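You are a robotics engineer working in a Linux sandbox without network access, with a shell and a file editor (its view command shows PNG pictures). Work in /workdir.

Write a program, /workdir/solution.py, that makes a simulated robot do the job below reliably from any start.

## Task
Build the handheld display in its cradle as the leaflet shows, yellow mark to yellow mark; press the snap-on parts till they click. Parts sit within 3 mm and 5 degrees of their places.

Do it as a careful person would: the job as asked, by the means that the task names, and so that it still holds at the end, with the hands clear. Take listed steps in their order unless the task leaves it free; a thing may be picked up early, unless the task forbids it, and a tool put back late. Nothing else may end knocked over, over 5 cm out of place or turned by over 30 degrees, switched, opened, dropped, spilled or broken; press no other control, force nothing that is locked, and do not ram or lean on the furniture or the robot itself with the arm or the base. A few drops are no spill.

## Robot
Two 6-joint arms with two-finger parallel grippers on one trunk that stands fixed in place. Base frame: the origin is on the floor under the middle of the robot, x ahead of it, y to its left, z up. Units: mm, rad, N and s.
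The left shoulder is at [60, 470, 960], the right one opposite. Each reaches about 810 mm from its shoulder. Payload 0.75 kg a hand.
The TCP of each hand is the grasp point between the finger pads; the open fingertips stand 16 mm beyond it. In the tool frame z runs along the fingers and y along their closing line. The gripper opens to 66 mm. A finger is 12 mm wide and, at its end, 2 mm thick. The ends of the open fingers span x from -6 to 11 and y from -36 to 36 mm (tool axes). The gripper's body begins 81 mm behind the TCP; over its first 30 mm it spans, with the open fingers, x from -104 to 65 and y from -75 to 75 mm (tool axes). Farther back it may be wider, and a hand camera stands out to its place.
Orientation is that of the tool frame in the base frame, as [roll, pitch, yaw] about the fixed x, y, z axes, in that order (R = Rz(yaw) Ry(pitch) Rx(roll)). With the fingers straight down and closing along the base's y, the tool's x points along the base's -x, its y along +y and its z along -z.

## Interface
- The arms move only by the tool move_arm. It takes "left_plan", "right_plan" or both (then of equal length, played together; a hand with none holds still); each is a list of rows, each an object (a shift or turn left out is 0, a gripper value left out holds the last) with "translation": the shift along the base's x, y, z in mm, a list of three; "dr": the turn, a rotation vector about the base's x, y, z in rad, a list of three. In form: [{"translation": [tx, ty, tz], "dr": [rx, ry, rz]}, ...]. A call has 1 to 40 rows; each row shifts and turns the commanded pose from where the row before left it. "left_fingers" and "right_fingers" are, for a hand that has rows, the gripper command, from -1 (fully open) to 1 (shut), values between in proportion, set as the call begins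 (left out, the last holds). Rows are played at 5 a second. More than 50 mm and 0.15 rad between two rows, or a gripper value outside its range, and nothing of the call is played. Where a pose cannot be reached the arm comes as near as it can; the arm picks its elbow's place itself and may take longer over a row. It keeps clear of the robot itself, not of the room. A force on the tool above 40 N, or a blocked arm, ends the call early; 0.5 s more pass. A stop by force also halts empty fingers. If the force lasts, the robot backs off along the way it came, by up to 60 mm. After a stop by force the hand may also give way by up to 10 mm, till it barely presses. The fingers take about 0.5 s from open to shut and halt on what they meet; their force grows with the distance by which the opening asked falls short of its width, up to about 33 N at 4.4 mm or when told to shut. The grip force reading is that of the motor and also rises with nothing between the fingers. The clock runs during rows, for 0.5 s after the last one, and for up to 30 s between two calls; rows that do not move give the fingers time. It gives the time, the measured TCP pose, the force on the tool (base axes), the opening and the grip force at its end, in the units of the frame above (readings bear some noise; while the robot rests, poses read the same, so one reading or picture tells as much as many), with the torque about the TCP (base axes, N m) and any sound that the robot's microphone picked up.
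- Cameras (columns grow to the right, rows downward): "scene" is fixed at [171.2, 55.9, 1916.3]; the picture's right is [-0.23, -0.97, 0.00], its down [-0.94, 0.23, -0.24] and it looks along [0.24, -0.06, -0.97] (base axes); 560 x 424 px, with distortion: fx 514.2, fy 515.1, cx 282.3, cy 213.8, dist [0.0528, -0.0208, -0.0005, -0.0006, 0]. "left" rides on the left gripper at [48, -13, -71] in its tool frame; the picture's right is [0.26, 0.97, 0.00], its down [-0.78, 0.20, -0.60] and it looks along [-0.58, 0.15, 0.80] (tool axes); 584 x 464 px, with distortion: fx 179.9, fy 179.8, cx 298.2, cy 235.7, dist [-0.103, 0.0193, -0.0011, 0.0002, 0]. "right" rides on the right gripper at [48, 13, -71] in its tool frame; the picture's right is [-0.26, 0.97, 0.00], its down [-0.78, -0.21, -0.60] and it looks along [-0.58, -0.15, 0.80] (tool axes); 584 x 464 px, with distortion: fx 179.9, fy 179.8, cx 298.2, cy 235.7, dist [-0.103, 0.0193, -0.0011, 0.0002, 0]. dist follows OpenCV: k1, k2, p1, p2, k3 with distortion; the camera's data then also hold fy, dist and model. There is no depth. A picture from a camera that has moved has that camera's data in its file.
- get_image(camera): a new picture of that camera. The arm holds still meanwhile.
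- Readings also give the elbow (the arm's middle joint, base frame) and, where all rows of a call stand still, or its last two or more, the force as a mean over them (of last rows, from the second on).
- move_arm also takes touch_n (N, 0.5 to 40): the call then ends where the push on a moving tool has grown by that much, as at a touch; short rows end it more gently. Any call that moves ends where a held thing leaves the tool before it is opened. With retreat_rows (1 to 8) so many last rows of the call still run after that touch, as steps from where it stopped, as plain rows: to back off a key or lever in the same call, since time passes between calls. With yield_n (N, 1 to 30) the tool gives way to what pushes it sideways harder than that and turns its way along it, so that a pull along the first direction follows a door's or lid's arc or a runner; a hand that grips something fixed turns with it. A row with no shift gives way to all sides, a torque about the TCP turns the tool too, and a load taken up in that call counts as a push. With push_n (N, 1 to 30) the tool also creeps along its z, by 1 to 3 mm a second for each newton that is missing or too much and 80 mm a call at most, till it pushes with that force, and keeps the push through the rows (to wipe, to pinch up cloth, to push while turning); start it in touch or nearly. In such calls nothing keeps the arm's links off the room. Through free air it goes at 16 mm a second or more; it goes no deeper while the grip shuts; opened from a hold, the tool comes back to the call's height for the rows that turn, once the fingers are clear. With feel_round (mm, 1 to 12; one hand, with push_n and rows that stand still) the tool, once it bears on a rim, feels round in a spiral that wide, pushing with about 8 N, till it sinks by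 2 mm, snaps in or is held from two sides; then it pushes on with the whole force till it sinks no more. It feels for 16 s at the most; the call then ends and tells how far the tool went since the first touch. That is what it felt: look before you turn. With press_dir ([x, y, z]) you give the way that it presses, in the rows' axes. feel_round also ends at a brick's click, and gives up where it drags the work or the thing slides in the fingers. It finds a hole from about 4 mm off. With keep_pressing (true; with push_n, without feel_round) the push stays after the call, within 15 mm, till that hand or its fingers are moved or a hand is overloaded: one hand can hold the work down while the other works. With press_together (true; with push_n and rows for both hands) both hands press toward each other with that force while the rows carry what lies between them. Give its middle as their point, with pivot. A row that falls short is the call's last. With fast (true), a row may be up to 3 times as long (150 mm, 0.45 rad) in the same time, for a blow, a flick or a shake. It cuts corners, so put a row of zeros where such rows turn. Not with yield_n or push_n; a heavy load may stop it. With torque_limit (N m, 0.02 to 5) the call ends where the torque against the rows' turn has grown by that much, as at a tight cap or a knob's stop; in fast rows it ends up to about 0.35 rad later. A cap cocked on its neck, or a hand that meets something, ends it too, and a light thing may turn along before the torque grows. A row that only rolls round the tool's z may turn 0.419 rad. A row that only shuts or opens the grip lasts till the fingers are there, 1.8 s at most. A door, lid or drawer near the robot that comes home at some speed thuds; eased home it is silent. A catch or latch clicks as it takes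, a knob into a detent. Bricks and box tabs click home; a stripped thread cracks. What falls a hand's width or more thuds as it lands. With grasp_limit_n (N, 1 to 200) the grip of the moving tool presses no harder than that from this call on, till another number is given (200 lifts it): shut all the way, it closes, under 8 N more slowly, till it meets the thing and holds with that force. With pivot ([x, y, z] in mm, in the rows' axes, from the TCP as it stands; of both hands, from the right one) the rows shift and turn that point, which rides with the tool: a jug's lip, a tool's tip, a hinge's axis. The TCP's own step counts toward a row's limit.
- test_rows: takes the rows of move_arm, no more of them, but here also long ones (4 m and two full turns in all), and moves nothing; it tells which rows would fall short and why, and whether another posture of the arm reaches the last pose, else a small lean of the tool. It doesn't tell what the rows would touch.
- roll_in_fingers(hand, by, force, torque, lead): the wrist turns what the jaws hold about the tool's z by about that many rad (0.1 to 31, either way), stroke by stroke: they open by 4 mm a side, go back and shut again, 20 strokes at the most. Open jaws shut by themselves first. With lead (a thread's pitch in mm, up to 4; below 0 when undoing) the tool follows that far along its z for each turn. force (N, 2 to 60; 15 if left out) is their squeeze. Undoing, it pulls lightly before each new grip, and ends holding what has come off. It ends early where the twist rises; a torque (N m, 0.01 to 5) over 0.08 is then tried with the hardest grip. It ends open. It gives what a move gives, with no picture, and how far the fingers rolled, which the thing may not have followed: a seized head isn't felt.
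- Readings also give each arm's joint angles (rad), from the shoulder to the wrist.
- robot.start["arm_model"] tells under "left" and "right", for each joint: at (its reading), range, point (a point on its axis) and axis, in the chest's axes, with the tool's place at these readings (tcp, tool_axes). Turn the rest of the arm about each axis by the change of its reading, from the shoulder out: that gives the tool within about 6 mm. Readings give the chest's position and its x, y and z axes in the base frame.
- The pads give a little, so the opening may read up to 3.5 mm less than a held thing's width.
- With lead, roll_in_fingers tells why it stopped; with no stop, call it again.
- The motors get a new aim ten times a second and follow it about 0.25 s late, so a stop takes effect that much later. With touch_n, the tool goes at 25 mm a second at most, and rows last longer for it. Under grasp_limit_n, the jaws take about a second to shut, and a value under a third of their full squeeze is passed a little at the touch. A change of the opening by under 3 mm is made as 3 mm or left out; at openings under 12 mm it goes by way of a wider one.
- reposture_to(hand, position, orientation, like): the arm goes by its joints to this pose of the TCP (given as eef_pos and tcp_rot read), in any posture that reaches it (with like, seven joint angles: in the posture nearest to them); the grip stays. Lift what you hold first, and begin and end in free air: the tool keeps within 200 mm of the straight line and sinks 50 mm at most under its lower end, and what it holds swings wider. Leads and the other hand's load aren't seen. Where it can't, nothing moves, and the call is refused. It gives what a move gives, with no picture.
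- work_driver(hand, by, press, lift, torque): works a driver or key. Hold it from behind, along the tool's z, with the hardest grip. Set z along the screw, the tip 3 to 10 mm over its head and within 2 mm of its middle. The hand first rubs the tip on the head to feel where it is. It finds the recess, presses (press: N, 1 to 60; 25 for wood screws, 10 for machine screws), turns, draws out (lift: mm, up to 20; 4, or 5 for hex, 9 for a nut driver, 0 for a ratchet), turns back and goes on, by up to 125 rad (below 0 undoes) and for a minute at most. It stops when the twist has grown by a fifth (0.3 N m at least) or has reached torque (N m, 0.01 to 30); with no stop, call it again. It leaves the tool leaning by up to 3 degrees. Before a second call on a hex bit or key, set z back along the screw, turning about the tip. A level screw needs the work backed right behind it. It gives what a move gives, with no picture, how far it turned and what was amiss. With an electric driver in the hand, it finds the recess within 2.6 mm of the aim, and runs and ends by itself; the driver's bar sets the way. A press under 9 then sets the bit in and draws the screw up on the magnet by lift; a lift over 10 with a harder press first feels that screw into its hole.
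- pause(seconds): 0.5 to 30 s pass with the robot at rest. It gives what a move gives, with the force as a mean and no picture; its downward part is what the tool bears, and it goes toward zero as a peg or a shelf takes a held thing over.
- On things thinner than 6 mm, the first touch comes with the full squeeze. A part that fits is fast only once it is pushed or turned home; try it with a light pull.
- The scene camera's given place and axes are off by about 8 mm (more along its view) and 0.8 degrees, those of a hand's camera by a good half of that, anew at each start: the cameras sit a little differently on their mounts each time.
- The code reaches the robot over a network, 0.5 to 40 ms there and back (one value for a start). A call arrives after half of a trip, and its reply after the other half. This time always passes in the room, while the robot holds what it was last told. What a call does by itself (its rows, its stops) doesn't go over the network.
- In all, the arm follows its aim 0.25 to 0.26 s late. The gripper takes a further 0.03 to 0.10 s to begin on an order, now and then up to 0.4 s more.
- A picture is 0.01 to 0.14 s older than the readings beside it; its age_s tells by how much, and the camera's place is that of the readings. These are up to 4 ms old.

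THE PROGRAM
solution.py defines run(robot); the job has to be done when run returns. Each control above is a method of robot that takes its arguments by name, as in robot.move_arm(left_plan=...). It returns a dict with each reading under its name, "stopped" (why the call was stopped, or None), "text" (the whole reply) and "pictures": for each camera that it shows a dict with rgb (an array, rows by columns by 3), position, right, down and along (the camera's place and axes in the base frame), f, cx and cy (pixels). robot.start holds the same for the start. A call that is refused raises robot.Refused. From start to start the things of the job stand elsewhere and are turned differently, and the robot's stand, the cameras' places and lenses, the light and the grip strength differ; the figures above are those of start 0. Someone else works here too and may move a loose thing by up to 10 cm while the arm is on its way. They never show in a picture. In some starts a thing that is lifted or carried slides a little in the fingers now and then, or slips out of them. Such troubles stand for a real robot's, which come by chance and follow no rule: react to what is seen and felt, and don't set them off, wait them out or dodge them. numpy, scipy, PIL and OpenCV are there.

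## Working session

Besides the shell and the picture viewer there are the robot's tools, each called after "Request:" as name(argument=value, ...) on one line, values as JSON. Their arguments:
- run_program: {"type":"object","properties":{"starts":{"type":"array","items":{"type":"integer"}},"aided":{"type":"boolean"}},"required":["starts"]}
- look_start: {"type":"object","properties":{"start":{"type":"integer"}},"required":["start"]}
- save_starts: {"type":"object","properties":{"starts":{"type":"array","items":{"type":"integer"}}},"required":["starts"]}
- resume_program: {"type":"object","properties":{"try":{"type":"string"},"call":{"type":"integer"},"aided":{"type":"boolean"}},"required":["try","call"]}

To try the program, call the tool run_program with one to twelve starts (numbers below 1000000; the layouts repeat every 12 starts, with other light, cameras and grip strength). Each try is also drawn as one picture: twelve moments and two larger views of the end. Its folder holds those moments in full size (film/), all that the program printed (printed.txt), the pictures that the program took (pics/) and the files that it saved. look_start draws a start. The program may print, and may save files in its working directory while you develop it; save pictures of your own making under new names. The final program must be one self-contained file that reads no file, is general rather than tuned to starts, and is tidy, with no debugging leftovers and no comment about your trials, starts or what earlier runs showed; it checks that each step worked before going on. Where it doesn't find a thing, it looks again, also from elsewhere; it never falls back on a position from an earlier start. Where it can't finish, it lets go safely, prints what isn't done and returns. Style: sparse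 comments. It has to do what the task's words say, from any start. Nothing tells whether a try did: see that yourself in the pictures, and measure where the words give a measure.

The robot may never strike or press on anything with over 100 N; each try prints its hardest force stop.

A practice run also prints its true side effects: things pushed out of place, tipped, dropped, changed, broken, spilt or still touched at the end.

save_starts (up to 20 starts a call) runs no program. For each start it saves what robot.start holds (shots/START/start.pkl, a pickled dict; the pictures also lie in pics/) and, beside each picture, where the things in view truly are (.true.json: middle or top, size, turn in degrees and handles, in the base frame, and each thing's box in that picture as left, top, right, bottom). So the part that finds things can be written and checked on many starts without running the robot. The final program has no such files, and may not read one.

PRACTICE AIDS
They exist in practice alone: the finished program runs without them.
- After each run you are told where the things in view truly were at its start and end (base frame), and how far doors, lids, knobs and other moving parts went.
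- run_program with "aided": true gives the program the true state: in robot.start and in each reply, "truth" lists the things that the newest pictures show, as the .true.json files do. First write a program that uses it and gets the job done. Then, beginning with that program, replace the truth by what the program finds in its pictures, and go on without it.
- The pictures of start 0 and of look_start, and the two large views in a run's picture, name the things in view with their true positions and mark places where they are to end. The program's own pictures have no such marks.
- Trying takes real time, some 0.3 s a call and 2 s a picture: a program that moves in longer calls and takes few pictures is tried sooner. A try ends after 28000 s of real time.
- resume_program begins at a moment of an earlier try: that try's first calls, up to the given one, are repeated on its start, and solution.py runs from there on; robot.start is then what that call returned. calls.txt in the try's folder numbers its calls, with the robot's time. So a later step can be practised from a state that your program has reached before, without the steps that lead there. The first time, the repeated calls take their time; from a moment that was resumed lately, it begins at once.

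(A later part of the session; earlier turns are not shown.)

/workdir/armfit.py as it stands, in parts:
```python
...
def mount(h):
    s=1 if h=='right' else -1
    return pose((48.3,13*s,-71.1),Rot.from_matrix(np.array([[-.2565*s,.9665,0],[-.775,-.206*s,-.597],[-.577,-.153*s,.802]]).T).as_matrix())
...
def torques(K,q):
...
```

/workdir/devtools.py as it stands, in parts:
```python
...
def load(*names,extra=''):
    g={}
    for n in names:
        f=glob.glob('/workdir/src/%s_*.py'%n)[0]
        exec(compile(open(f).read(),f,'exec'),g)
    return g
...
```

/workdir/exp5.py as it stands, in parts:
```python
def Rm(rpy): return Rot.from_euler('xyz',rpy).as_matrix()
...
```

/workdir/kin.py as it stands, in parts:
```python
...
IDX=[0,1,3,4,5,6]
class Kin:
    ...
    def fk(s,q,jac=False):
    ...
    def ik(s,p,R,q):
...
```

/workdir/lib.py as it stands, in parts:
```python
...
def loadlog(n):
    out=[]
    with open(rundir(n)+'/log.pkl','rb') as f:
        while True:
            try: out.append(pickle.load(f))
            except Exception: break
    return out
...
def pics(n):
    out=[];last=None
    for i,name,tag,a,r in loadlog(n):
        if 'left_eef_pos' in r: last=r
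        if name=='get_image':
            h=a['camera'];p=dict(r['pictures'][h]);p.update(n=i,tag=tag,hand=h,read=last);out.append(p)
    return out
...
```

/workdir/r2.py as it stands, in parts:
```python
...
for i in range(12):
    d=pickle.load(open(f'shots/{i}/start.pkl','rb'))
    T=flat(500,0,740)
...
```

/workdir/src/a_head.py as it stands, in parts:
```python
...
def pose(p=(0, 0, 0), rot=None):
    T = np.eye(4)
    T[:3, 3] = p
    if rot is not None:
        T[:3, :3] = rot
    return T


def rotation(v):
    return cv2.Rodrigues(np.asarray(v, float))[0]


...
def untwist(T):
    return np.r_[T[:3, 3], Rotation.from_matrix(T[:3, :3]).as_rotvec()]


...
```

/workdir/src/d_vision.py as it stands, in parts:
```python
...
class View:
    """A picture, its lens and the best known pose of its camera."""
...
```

View /workdir/tmp/a.png

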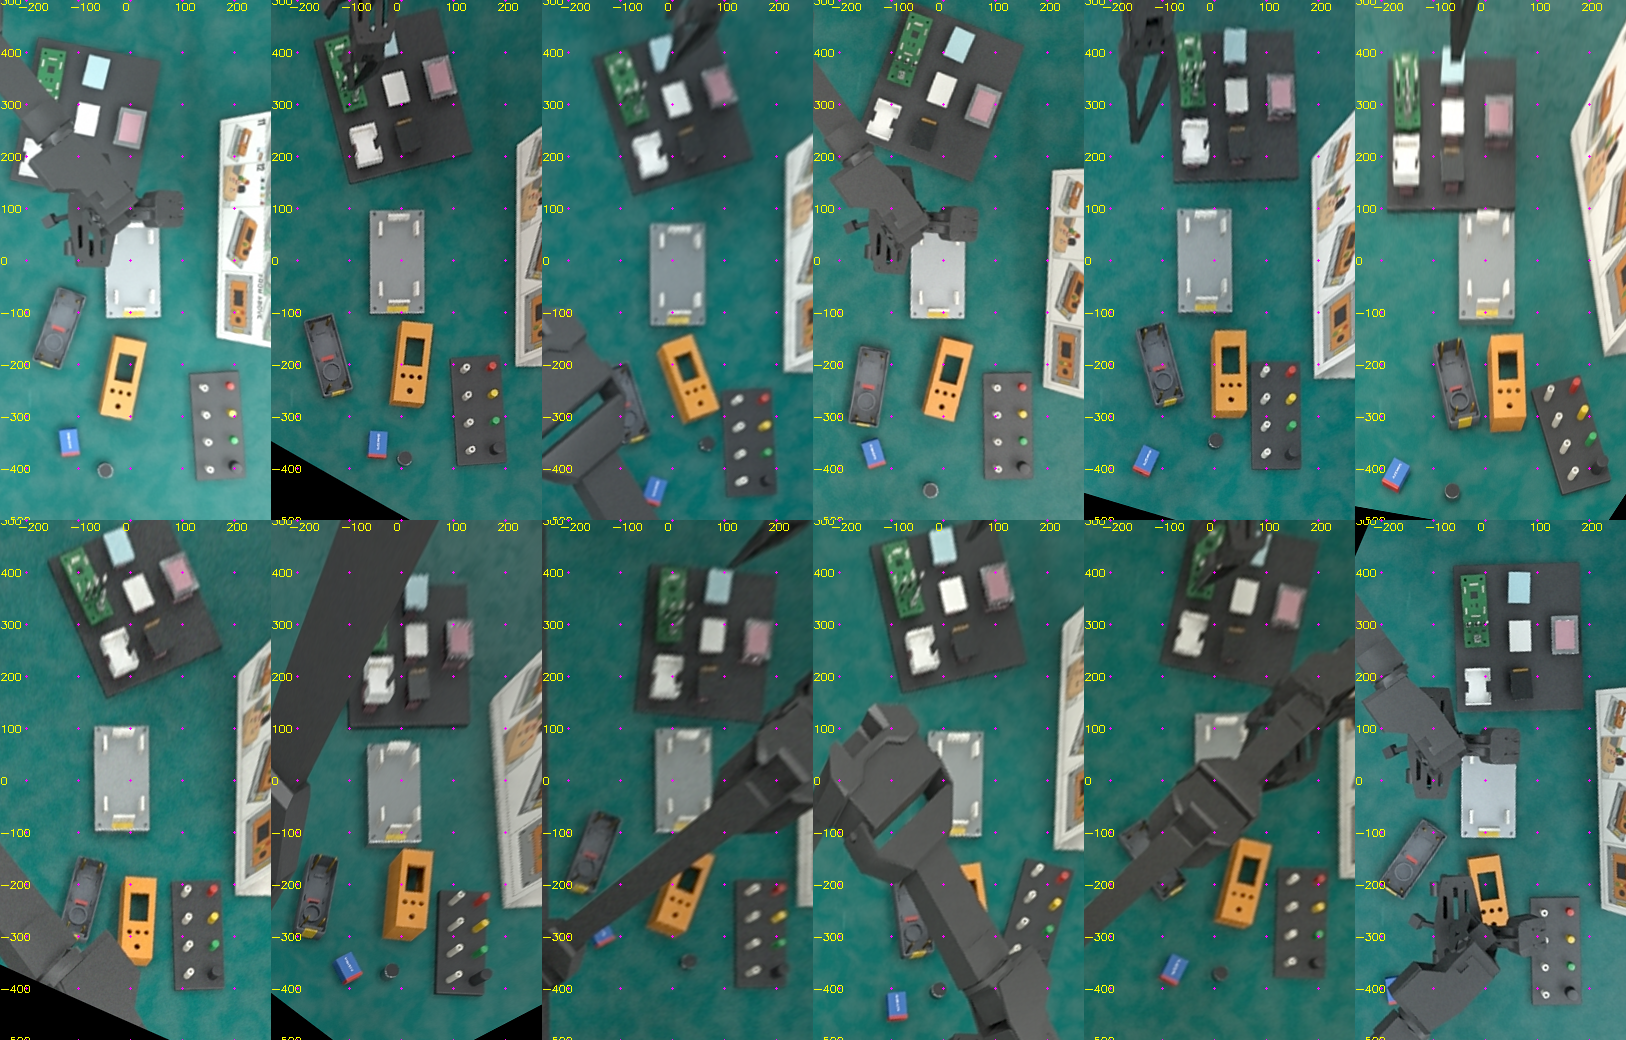

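```bash
cd /workdir && cat > r3.py <<'E'
from armfit import *
d=pickle.load(open('shots/3/start.pkl','rb'))
print(d['arm_model']['right']);print(d.keys());print({k:v for k,v in d['pictures']['right'].items() if k!='rgb'})
pan=[]
for n,h in((8,'right'),(8,'left'),(5,'right'),(5,'left')):
    L=loadlog(n);K=Kin(L[0][4],h);C=None;rows=[];qp=None
    for i,name,tag,a,r in L[1:]:
        if name=='reposture_to' and a['hand']==h: C=[np.array(a['position']),Rm(a['orientation'])];qp=None
        if C is None or h+'_plan' not in a: continue
        if 'reach' in r['text'] or r['stopped']: C=None;continue
        for row in a[h+'_plan']: C=[C[0]+row.get('translation',0),rotation(row.get('dr',[0,0,0]))@C[1]]
        q=np.array(r[h+'_joint angles'])[IDX];qm=K.ik(np.array(r[h+'_eef_pos']),Rm(r[h+'_tcp_rot']),q);qc=K.ik(*C,q)
        if qp is not None: rows.append(np.r_[(qm-qc)*1000,(qc-qp)*1000,torques(K,qm)])
        qp=qc
    A=np.array(rows)
    if len(A)<5: continue
    print(n,h,len(A))
    for j in range(6):
        for s in(1,-1):
            m=A[:,6+j]*s>(60 if j==1 else 15)
            if m.sum()>3:
                c=np.polyfit(A[m,12+j]+1e-6*np.random.randn(m.sum()),A[m,j],1) if j in(1,2,3,4) else [0,A[m,j].mean()]
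                print('  j',j,s,m.sum(),'mean %.1f sd %.1f'%(A[m,j].mean(),A[m,j].std()),'slope %.2f icpt %.1f res %.1f'%(*c,(A[m,j]-np.polyval(c,A[m,12+j])).std()),'tq %.2f..%.2f'%(A[m,12+j].min(),A[m,12+j].max()))
E
python3 r3.py
```

```text
{'at': [-0.84142, 0.04119, 0.0, 1.50238, -0.00035, 1.6331, -0.84038], 'range': [[-3.05433, 3.05433], [-1.81514, 1.22173], [0.0, 0.0], [0.03491, 3.10669], [-3.05433, 3.05433], [-1.8326, 2.19911], [-3.05433, 3.05433]], 'point': [[60.0, -470.0, -48.1], [60.0, -470.0, 0.0], [60.0, -470.0, 0.0], [107.9, -523.6, 297.3], [241.1, -672.6, 302.8], [307.7, -747.1, 305.5], [305.3, -744.5, 200.8]], 'axis': [[0.0, 0.0, 1.0], [0.7456, 0.6664, 0.0], [0.0, 0.0, 0.0], [0.7456, 0.6664, 0.0], [0.6662, -0.7453, 0.0274], [0.7456, 0.6664, -0.0004], [-0.0235, 0.0258, -0.9994]], 'slides': [False, False, False, False, False, False, False], 'tcp': [303.1, -742.0, 105.9], 'tool_axes': [[-0.9997, 0.0016, 0.0228], [0.0022, 0.9997, 0.0257], [-0.0227, 0.0258, -0.9994]]}
dict_keys(['stopped', 'text', 'clock', 'left_eef_pos', 'left_tcp_rot', 'left_contact_force', 'left_ft_torque', 'left_gripper_width', 'left_grip_force', 'left_joint angles', 'left_elbow', 'right_eef_pos', 'right_tcp_rot', 'right_contact_force', 'right_ft_torque', 'right_gripper_width', 'right_grip_force', 'right_joint angles', 'right_elbow', 'chest position', 'chest axes', 'pictures', 'arm_model'])
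{'position': array([ 255.7, -731.2, 1138.5]), 'right': array([0.26, 0.97, 0.02]), 'down': array([ 0.79, -0.22,  0.57]), 'along': array([ 0.56, -0.13, -0.82]), 'f': 179.9, 'cx': 298.2, 'cy': 235.7, 'fy': 179.8, 'dist': array([-0.1 ,  0.02, -0.  ,  0.  ,  0.  ]), 'model': 'radial', 'age_s': 0.11}
8 right 90
  j 0 1 16 mean -6.1 sd 2.7 slope 0.00 icpt -6.1 res 2.7 tq 0.00..0.00
  j 0 -1 14 mean 3.2 sd 2.6 slope 0.00 icpt 3.2 res 2.6 tq 0.00..0.00
  j 1 1 42 mean 4.7 sd 6.3 slope 2.94 icpt -16.3 res 5.0 tq 4.64..9.19
  j 1 -1 35 mean 44.0 sd 8.5 slope 5.52 icpt 10.1 res 4.7 tq 3.56..8.94
  j 2 1 42 mean -11.6 sd 8.2 slope -9.67 icpt 15.5 res 7.4 tq 1.95..3.43
  j 2 -1 43 mean 10.4 sd 9.2 slope -1.42 icpt 14.7 res 9.2 tq 2.30..3.45
  j 3 1 25 mean -6.3 sd 5.4 slope 38.95 icpt -2.3 res 3.7 tq -0.27..0.04
  j 3 -1 26 mean 1.9 sd 3.9 slope 32.80 icpt 4.6 res 1.9 tq -0.28..0.04
  j 4 1 40 mean -0.5 sd 5.3 slope -17.15 icpt -0.3 res 5.2 tq -0.10..0.16
  j 4 -1 45 mean 10.9 sd 5.6 slope -9.79 icpt 11.1 res 5.6 tq -0.12..0.18
  j 5 1 33 mean -5.4 sd 6.6 slope 0.00 icpt -5.4 res 6.6 tq -0.00..0.00
  j 5 -1 33 mean 6.6 sd 5.9 slope 0.00 icpt 6.6 res 5.9 tq -0.00..0.00
8 left 64
  j 0 1 7 mean -1.2 sd 3.0 slope 0.00 icpt -1.2 res 3.0 tq 0.00..0.00
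  j 0 -1 19 mean 5.2 sd 3.0 slope 0.00 icpt 5.2 res 3.0 tq 0.00..0.00
  j 1 1 32 mean 3.5 sd 9.4 slope 0.43 icpt 0.4 res 9.4 tq 5.85..9.30
  j 1 -1 26 mean 37.8 sd 11.6 slope 0.25 icpt 36.1 res 11.6 tq 4.20..9.14
  j 2 1 31 mean 4.3 sd 12.3 slope 19.30 icpt -54.0 res 11.0 tq 2.53..3.49
  j 2 -1 32 mean 19.8 sd 17.0 slope 14.92 icpt -26.9 res 16.7 tq 2.73..3.49
  j 3 1 19 mean -3.6 sd 3.9 slope 7.09 icpt -2.8 res 3.9 tq -0.27..0.03
  j 3 -1 16 mean 3.1 sd 2.7 slope 5.69 icpt 3.7 res 2.6 tq -0.28..0.03
  j 4 1 32 mean -9.4 sd 8.7 slope 7.19 icpt -9.5 res 8.7 tq -0.07..0.10
  j 4 -1 30 mean 0.8 sd 6.9 slope 42.51 icpt -1.0 res 6.5 tq -0.06..0.19
  j 5 1 22 mean -3.0 sd 4.1 slope 0.00 icpt -3.0 res 4.1 tq -0.00..0.00
  j 5 -1 30 mean 3.8 sd 3.8 slope 0.00 icpt 3.8 res 3.8 tq -0.00..0.00
```

```bash
cd /workdir && cat > r4.py <<'E'
from armfit import *
for n,h in(('runs/009_start4','right'),('runs/009_start5','right'),(7,'right'),(8,'right'),(8,'left')):
    L=loadlog(n);K=Kin(L[0][4],h);C=None;rows=[]
    for i,name,tag,a,r in L[1:]:
        if name=='reposture_to' and a['hand']==h: C=[np.array(a['position']),Rm(a['orientation'])]
        if C is None or h+'_plan' not in a: continue
        if 'reach' in r['text'] or r['stopped']: C=None;continue
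        for row in a[h+'_plan']: C=[C[0]+row.get('translation',0),rotation(row.get('dr',[0,0,0]))@C[1]]
        q=np.array(r[h+'_joint angles'])[IDX];qm=K.ik(np.array(r[h+'_eef_pos']),Rm(r[h+'_tcp_rot']),q);qc=K.ik(*C,q)
        J=K.fk(qm,True)[2];tau=J[:3].T@np.array(r[h+'_contact_force'])/1000+J[3:].T@np.array(r[h+'_ft_torque'])
        rows.append(np.r_[(qm-qc),tau])
    A=np.array(rows);print(n,h,len(A))
    for j in range(6):
        c=np.polyfit(A[:,j],A[:,6+j],1);print('  j',j,'kp %.0f zero at %.1f mrad corr %.2f  tau %.2f..%.2f'%(c[0],-c[1]/c[0]*1000,np.corrcoef(A[:,j],A[:,6+j])[0,1],*np.percentile(A[:,6+j],[3,97])))
E
python3 r4.py
```

```text
runs/009_start4 right 170
  j 0 kp 133 zero at -0.7 mrad corr 0.26  tau -0.66..0.94
  j 1 kp 47 zero at 32.0 mrad corr 0.42  tau -2.29..0.31
  j 2 kp 126 zero at 7.7 mrad corr 0.43  tau -2.49..1.60
  j 3 kp -33 zero at 0.3 mrad corr -0.26  tau -0.13..0.31
  j 4 kp -21 zero at 4.8 mrad corr -0.07  tau -1.48..1.38
  j 5 kp -2 zero at 1.0 mrad corr -0.14  tau -0.04..0.04
runs/009_start5 right 170
  j 0 kp -49 zero at 0.2 mrad corr -0.08  tau -0.68..0.71
  j 1 kp 83 zero at 23.0 mrad corr 0.57  tau -2.17..0.46
  j 2 kp 105 zero at 1.9 mrad corr 0.53  tau -1.79..1.68
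  j 3 kp -54 zero at -3.5 mrad corr -0.49  tau -0.19..0.30
  j 4 kp -35 zero at 16.5 mrad corr -0.20  tau -0.67..1.47
  j 5 kp -2 zero at -1.8 mrad corr -0.17  tau -0.04..0.03
7 right 0Traceback (most recent call last):
  File "/workdir/r4.py", line 14, in <module>
    c=np.polyfit(A[:,j],A[:,6+j],1);print('  j',j,'kp %.0f zero at %.1f mrad corr %.2f  tau %.2f..%.2f'%(c[0],-c[1]/c[0]*1000,np.corrcoef(A[:,j],A[:,6+j])[0,1],*np.percentile(A[:,6+j],[3,97])))
                 ~^^^^^
IndexError: too many indices for array: array is 1-dimensional, but 2 were indexed
```

```bash
cd /workdir && cat > r5.py <<'E'
from armfit import *
np.set_printoptions(precision=4,suppress=True)
M=[];B=[];Fg=[]
for i in range(32):
    d=pickle.load(open(f'shots/{i}/start.pkl','rb'))
    for h in('left','right'):
        p=d['pictures'][h];T=pose(d[h+'_eef_pos'],Rm(d[h+'_tcp_rot']))
        M.append(untwist(inv(mount(h))@inv(T)@View(p).T))
        K=Kin(d,h);q=np.array(d[h+'_joint angles'])[IDX]
        B.append(np.r_[K.fk(q)[0]-T[:3,3],T[:3,3],d[h+'_tcp_rot']])
    if i<12: print(i,B[-2][3:6].round(),B[-1][3:6].round(),d['pictures']['left']['dist'],d['pictures']['left']['f'],d['pictures']['right']['cx'])
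M=np.array(M);print(M[::2].mean(0),M[1::2].mean(0),M[::2].std(0),M[1::2].std(0));B=np.array(B);print(B.mean(0),B.std(0),B.min(0),B.max(0))
print(repr(d['pictures']['left']['right']),d['pictures']['left']['position'])
E
python3 r5.py
```

```text
0 [ 343.   87. 1030.] [ 302. -743. 1072.] [-0.103   0.0193 -0.0011  0.0002  0.    ] 179.9 298.2
1 [ 338.  104. 1018.] [ 311. -732. 1005.] [-0.103   0.0193 -0.0011  0.0002  0.    ] 179.9 298.2
2 [ 340.  100. 1030.] [ 300. -741.  971.] [-0.103   0.0193 -0.0011  0.0002  0.    ] 179.9 298.2
3 [343.  86. 997.] [ 303. -742. 1066.] [-0.103   0.0193 -0.0011  0.0002  0.    ] 179.9 298.2
4 [ 328.  135. 1040.] [ 323. -145. 1048.] [-0.103   0.0193 -0.0011  0.0002  0.    ] 179.9 298.2
5 [ 345.   79. 1027.] [ 400. -225. 1004.] [-0.103   0.0193 -0.0011  0.0002  0.    ] 179.9 298.2
6 [ 338.  107. 1028.] [ 309. -734. 1010.] [-0.103   0.0193 -0.0011  0.0002  0.    ] 179.9 298.2
7 [384. 163. 978.] [ 358. -217. 1050.] [-0.103   0.0193 -0.0011  0.0002  0.    ] 179.9 298.2
8 [ 281.   71. 1058.] [ 351. -227.  997.] [-0.103   0.0193 -0.0011  0.0002  0.    ] 179.9 298.2
9 [381. 171. 983.] [ 314. -728.  974.] [-0.103   0.0193 -0.0011  0.0002  0.    ] 179.9 298.2
10 [ 271.  104. 1062.] [ 387. -158.  987.] [-0.103   0.0193 -0.0011  0.0002  0.    ] 179.9 298.2
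11 [345.  80. 987.] [ 378. -178.  980.] [-0.103   0.0193 -0.0011  0.0002  0.    ] 179.9 298.2
[ 0.2475  0.1842  0.0491  0.0005 -0.0002  0.0005] [-0.1476  0.1628 -0.0415  0.0004  0.0003 -0.0009] [0.4146 0.373  0.3122 0.001  0.0008 0.0011] [0.8137 0.5239 0.4265 0.001  0.001  0.0009]
[   0.0018    0.0111   -0.007   328.1672 -195.9516 1018.1797    1.7564   -0.0125   -0.1964] [  0.2388   0.2299   0.3003  34.0979 359.9408  31.2318   2.5877   0.0078   3.1344] [  -0.6155   -0.5643   -0.6837  266.8    -742.8     968.6      -3.136    -0.026    -3.142 ] [   0.4736    0.5125    0.6372  437.6     170.9    1080.2       3.135    -0.004     3.142 ]
array([-0.2545,  0.967 ,  0.0113]) [ 280.9  117.  1070.1]
```

```bash
cd /workdir && cat > r5.py <<'E'
from armfit import *
np.set_printoptions(precision=4,suppress=True)
for n in (8,5):
  for h in('left','right'):
    M=[]
    for p in pics(n):
        if p['hand']!=h: continue
        d=p['read'];T=pose(d[h+'_eef_pos'],Rm(d[h+'_tcp_rot']))
        M.append(untwist(inv(mount(h))@inv(T)@View(p).T))
    print(n,h,np.mean(M,0),np.std(M,0))
for i in range(6):
    d=pickle.load(open(f'shots/{i}/start.pkl','rb'))
    print([(inv(pose(d[h+'_eef_pos'],Rm(d[h+'_tcp_rot'])))@View(d['pictures'][h]).T)[:3,3].round(1) for h in('left','right')])
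print([ (k,v) for k,v in loadlog(8)[10][4].items() if k!='pictures'][:3]); 
L=loadlog(8);print([r['text'] for i,n,t,a,r in L if n=='get_image'][0])
E
python3 r5.py
```

```text
8 left [ 0.0033  0.2195  0.257   0.0011 -0.0004  0.0018] [0.276  0.4058 0.3086 0.0012 0.0012 0.0009]
8 right [-0.1749  0.596   0.2786  0.001  -0.001   0.0002] [0.5839 0.2867 0.2589 0.001  0.0009 0.0008]
5 left [ 0.4434  0.1403  0.0223  0.0002 -0.0008  0.0004] [0.3229 0.1844 0.206  0.0011 0.001  0.0007]
5 right [-0.5718  0.1106 -0.2195 -0.0003  0.0008 -0.0005] [0.4979 0.1274 0.3071 0.0009 0.0009 0.0006]
[array([ 48.7, -12.9, -71.2]), array([ 48.7,  12.9, -70.9])]
[array([ 48.1, -12.1, -71. ]), array([ 48.1,  13.9, -70.9])]
[array([ 47.8, -12. , -70.9]), array([ 47.3,  13.7, -71.3])]
[array([ 48.8, -13.2, -71. ]), array([ 49.1,  12.7, -71.2])]
[array([ 47.7, -13.1, -71.1]), array([ 47.8,  12.4, -71.4])]
[array([ 48.9, -13.1, -71.3]), array([ 49.6,  12.7, -71.6])]
[('stopped', None), ('text', 'taken'), ('taken', '')]
taken
```

```bash
cd /workdir; ls -la . src; cat src/a_head.py src/b_solids.py
```

```text
.:
total 148
drwxr-xr-x  8 agent agent 4096 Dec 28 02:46 .
drwxr-xr-x 22 root  root  4096 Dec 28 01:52 ..
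-rw-r--r--  1 agent agent 1959 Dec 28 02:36 armfit.py
-rw-r--r--  1 agent agent 1782 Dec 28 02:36 calib8.py
-rw-r--r--  1 agent agent  429 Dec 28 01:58 devlog.py
-rw-r--r--  1 agent agent 4373 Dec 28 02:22 devtools.py
-rw-r--r--  1 agent agent 1687 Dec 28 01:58 exp1.py
-rw-r--r--  1 agent agent 2792 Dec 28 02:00 exp2.py
-rw-r--r--  1 agent agent 1077 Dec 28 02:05 exp3.py
-rw-r--r--  1 agent agent 3129 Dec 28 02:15 exp4.py
-rw-r--r--  1 agent agent 1126 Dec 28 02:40 exp5.py
-rw-r--r--  1 agent agent 1706 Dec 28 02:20 fing1.py
-rw-r--r--  1 agent agent 2271 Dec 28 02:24 fing2.py
-rw-r--r--  1 agent agent 1389 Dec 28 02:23 fing3.py
-rw-r--r--  1 agent agent 1252 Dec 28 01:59 kin.py
-rw-r--r--  1 agent agent 3469 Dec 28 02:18 lib.py
-rw-r--r--  1 agent agent  898 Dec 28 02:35 m_cover.py
-rw-r--r--  1 agent agent 4831 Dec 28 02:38 m_rest.py
-rw-r--r--  1 agent agent 1900 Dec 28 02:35 m_shell.py
-rw-r--r--  1 agent agent 1978 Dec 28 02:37 mdl.py
drwxr-xr-x  2 agent agent 4096 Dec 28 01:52 pics
-rw-r--r--  1 agent agent  611 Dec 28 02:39 plot3.py
-rw-r--r--  1 agent agent 1044 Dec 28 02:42 plot5.py
-rw-r--r--  1 agent agent  998 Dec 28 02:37 r1.py
-rw-r--r--  1 agent agent  605 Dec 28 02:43 r2.py
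-rw-r--r--  1 agent agent 1407 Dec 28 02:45 r3.py
-rw-r--r--  1 agent agent 1057 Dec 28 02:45 r4.py
-rw-r--r--  1 agent agent  686 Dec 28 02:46 r5.py
drwxr-xr-x 10 agent agent 4096 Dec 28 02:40 runs
drwxr-xr-x 34 agent agent 4096 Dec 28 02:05 shots
-rw-r--r--  1 agent agent 2807 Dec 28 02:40 solution.py
drwxr-xr-x  2 agent agent 4096 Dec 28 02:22 src
drwxr-xr-x  3 agent agent 4096 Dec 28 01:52 start0
drwxr-xr-x  2 agent agent 4096 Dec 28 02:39 tmp

src:
total 32
drwxr-xr-x 2 agent agent  4096 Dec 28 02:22 .
drwxr-xr-x 8 agent agent  4096 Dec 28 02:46 ..
-rw-r--r-- 1 agent agent  1357 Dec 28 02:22 a_head.py
-rw-r--r-- 1 agent agent  4647 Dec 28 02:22 b_solids.py
-rw-r--r-- 1 agent agent 10006 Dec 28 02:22 d_vision.py
"""Assembles the handheld display in its cradle, guided by the two hand cameras."""
import cv2
import numpy as np
from numpy.lib.stride_tricks import sliding_window_view
from scipy.ndimage import gaussian_filter1d
from scipy.optimize import least_squares
from scipy.spatial import ConvexHull
from scipy.spatial.transform import Rotation

DEG = np.pi / 180


# ---------------------------------------------------------------- poses (4 x 4, mm)

def pose(p=(0, 0, 0), rot=None):
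    T = np.eye(4)
    T[:3, 3] = p
    if rot is not None:
        T[:3, :3] = rot
    return T


def rotation(v):
    return cv2.Rodrigues(np.asarray(v, float))[0]


def twist(d):
    return pose(d[:3], rotation(d[3:]))


def untwist(T):
    return np.r_[T[:3, 3], Rotation.from_matrix(T[:3, :3]).as_rotvec()]


def inv(T):
    return pose(-T[:3, :3].T @ T[:3, 3], T[:3, :3].T)


def apply(T, pts):
    return np.asarray(pts, float) @ T[:3, :3].T + T[:3, 3]


def flat(x, y, z, yaw=0.0):
    return pose((x, y, z), rotation((0, 0, yaw)))


def yaw_of(T):
    return np.arctan2(T[1, 0] - T[0, 1], T[0, 0] + T[1, 1])


def tilt_of(T):
    return np.arccos(np.clip(T[2, 2], -1, 1))


def shifted(T, d):
    return pose(T[:3, 3] + d, T[:3, :3])


def wrap(a, period=2 * np.pi):
    return (a + period / 2) % period - period / 2


def norm(v):
    return np.linalg.norm(v, axis=-1)


# ---------------------------------------------------------------- solid models

class Solid:
    """A convex body, less the convex bodies in `cuts`."""

    def __init__(self, pts, colour=None, cuts=(), edges=True):
        self.pts, self.cuts, self.has_edges = np.asarray(pts, float), cuts, edges
        self.colour = None if colour is None else np.asarray(colour, float)
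        hull = ConvexHull(self.pts)
        eq = hull.equations
        face = (np.abs((eq[:, None] - eq[None]) * [1, 1, 1, 0.02]).max(2) < 2e-3).argmax(1)
        self.planes = eq[np.unique(face)]
        self.centre = (self.pts.min(0) + self.pts.max(0)) / 2
        self.radius = norm(self.pts - self.centre).max()
        self.edges = sorted((*sorted(np.delete(tri, k)), eq[i, :3].tolist(), eq[j, :3].tolist())
                            for i, tri in enumerate(hull.simplices) for k, j in enumerate(hull.neighbors[i])
                            if face[i] < face[j])

    def span(self, origin, rays):
        """Where each ray enters and leaves, and the faces there."""
        slope = rays @ self.planes[:, :3].T
        slope[slope == 0] = 1e-12
        t = -(self.planes[:, :3] @ origin + self.planes[:, 3]) / slope
        near, far = np.where(slope < 0, t, -np.inf), np.where(slope > 0, t, np.inf)
        i, j, k = near.argmax(1), far.argmin(1), np.arange(len(rays))
        return near[k, i], far[k, j], self.planes[i, :3], self.planes[j, :3]

    def hit(self, origin, rays):
        t, leave, normal, _ = self.span(origin, rays)
        colour = np.tile(self.colour, (len(rays), 1))
        spans = [cut.span(origin, rays) for cut in self.cuts]
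        for _ in range(min(len(spans), 2)):
            for cut, (t0, t1, _, n1) in zip(self.cuts, spans):
                inside = (t0 <= t + 1e-6) & (t1 > t)
                t[inside], normal[inside] = t1[inside], -n1[inside]
                colour[inside] = self.colour if cut.colour is None else cut.colour
        return np.where((t < leave) & (t > 0), t, np.inf), normal, colour


class Shape:
    """Solids in one frame, with points along their edges."""

    def __init__(self, solids, step=2.5):
        self.solids, rows = solids, []
        for body in [b for s in solids for b in (s, *s.cuts) if b.has_edges]:
            for i, j, n0, n1 in body.edges:
                a, d = body.pts[i], body.pts[j] - body.pts[i]
                count = max(1, int(norm(d) / step + 0.37))
                rows += [[*(a + d * (k + 0.5) / count), *(d / count), *n0, *n1] for k in range(count)]
        rows = np.array(rows).reshape(-1, 4, 3)
        self.pts, self.along, self.n0, self.n1 = rows.transpose(1, 0, 2)
        self.sharp = (self.n0 * self.n1).sum(1) < 0.8
        self.corners = np.vstack([s.pts for s in solids])
        self.low, self.high = self.corners.min(0), self.corners.max(0)


def loft(*layers):
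    return [(x, y, z) for outline, z in layers for x, y in outline]


def rect(length, width, x=0.0, y=0.0, corner=0.0):
    a, b = length / 2, width / 2
    if not corner:
        return [(x + sx * a, y + sy * b) for sx in (-1, 1) for sy in (-1, 1)]
    return [(x + sx * (a - corner + corner * np.cos(t)), y + sy * (b - corner + corner * np.sin(t)))
            for sx in (-1, 1) for sy in (-1, 1) for t in np.linspace(0, np.pi / 2, 4)]


def disc(diameter, x=0.0, y=0.0):
    n = 12 if diameter < 10 else 20 if diameter < 25 else 32
    r = diameter / 2 / np.cos(0.8 * np.pi / n)
    return [(x + r * np.cos(t), y + r * np.sin(t)) for t in np.arange(n) * 2 * np.pi / n]


def slab(outline, z0, z1, colour=None, cuts=(), edges=True):
    return Solid(loft((outline, z0), (outline, z1)), colour, cuts, edges)


def cast(scene, origin, rays):
    """Depth, shaded colour and index in `scene` (-1: the bench) along unit rays."""
    depth = np.where(rays[:, 2] < -1e-3, (BENCH_Z - origin[2]) / np.minimum(rays[:, 2], -1e-3), 1e6)
    colour, owner = np.tile(np.array(BENCH, float), (len(rays), 1)), np.full(len(rays), -1)
    for index, (shape, T) in enumerate(scene):
        o, local = apply(inv(T), origin), rays @ T[:3, :3]
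        for solid in shape.solids:
            v = solid.centre - o
            reach = v @ v - solid.radius ** 2
            near = np.flatnonzero(local @ v > np.sqrt(reach)) if reach > 0 else np.arange(len(rays))
            if len(near):
                t, normal, albedo = solid.hit(o, local[near])
                first = t < depth[near]
                k = near[first]
                depth[k], owner[k] = t[first], index
                colour[k] = albedo[first] * (0.6 + 0.4 * np.maximum(normal[first] @ T[2, :3], 0))[:, None]
    return depth, colour, owner
```

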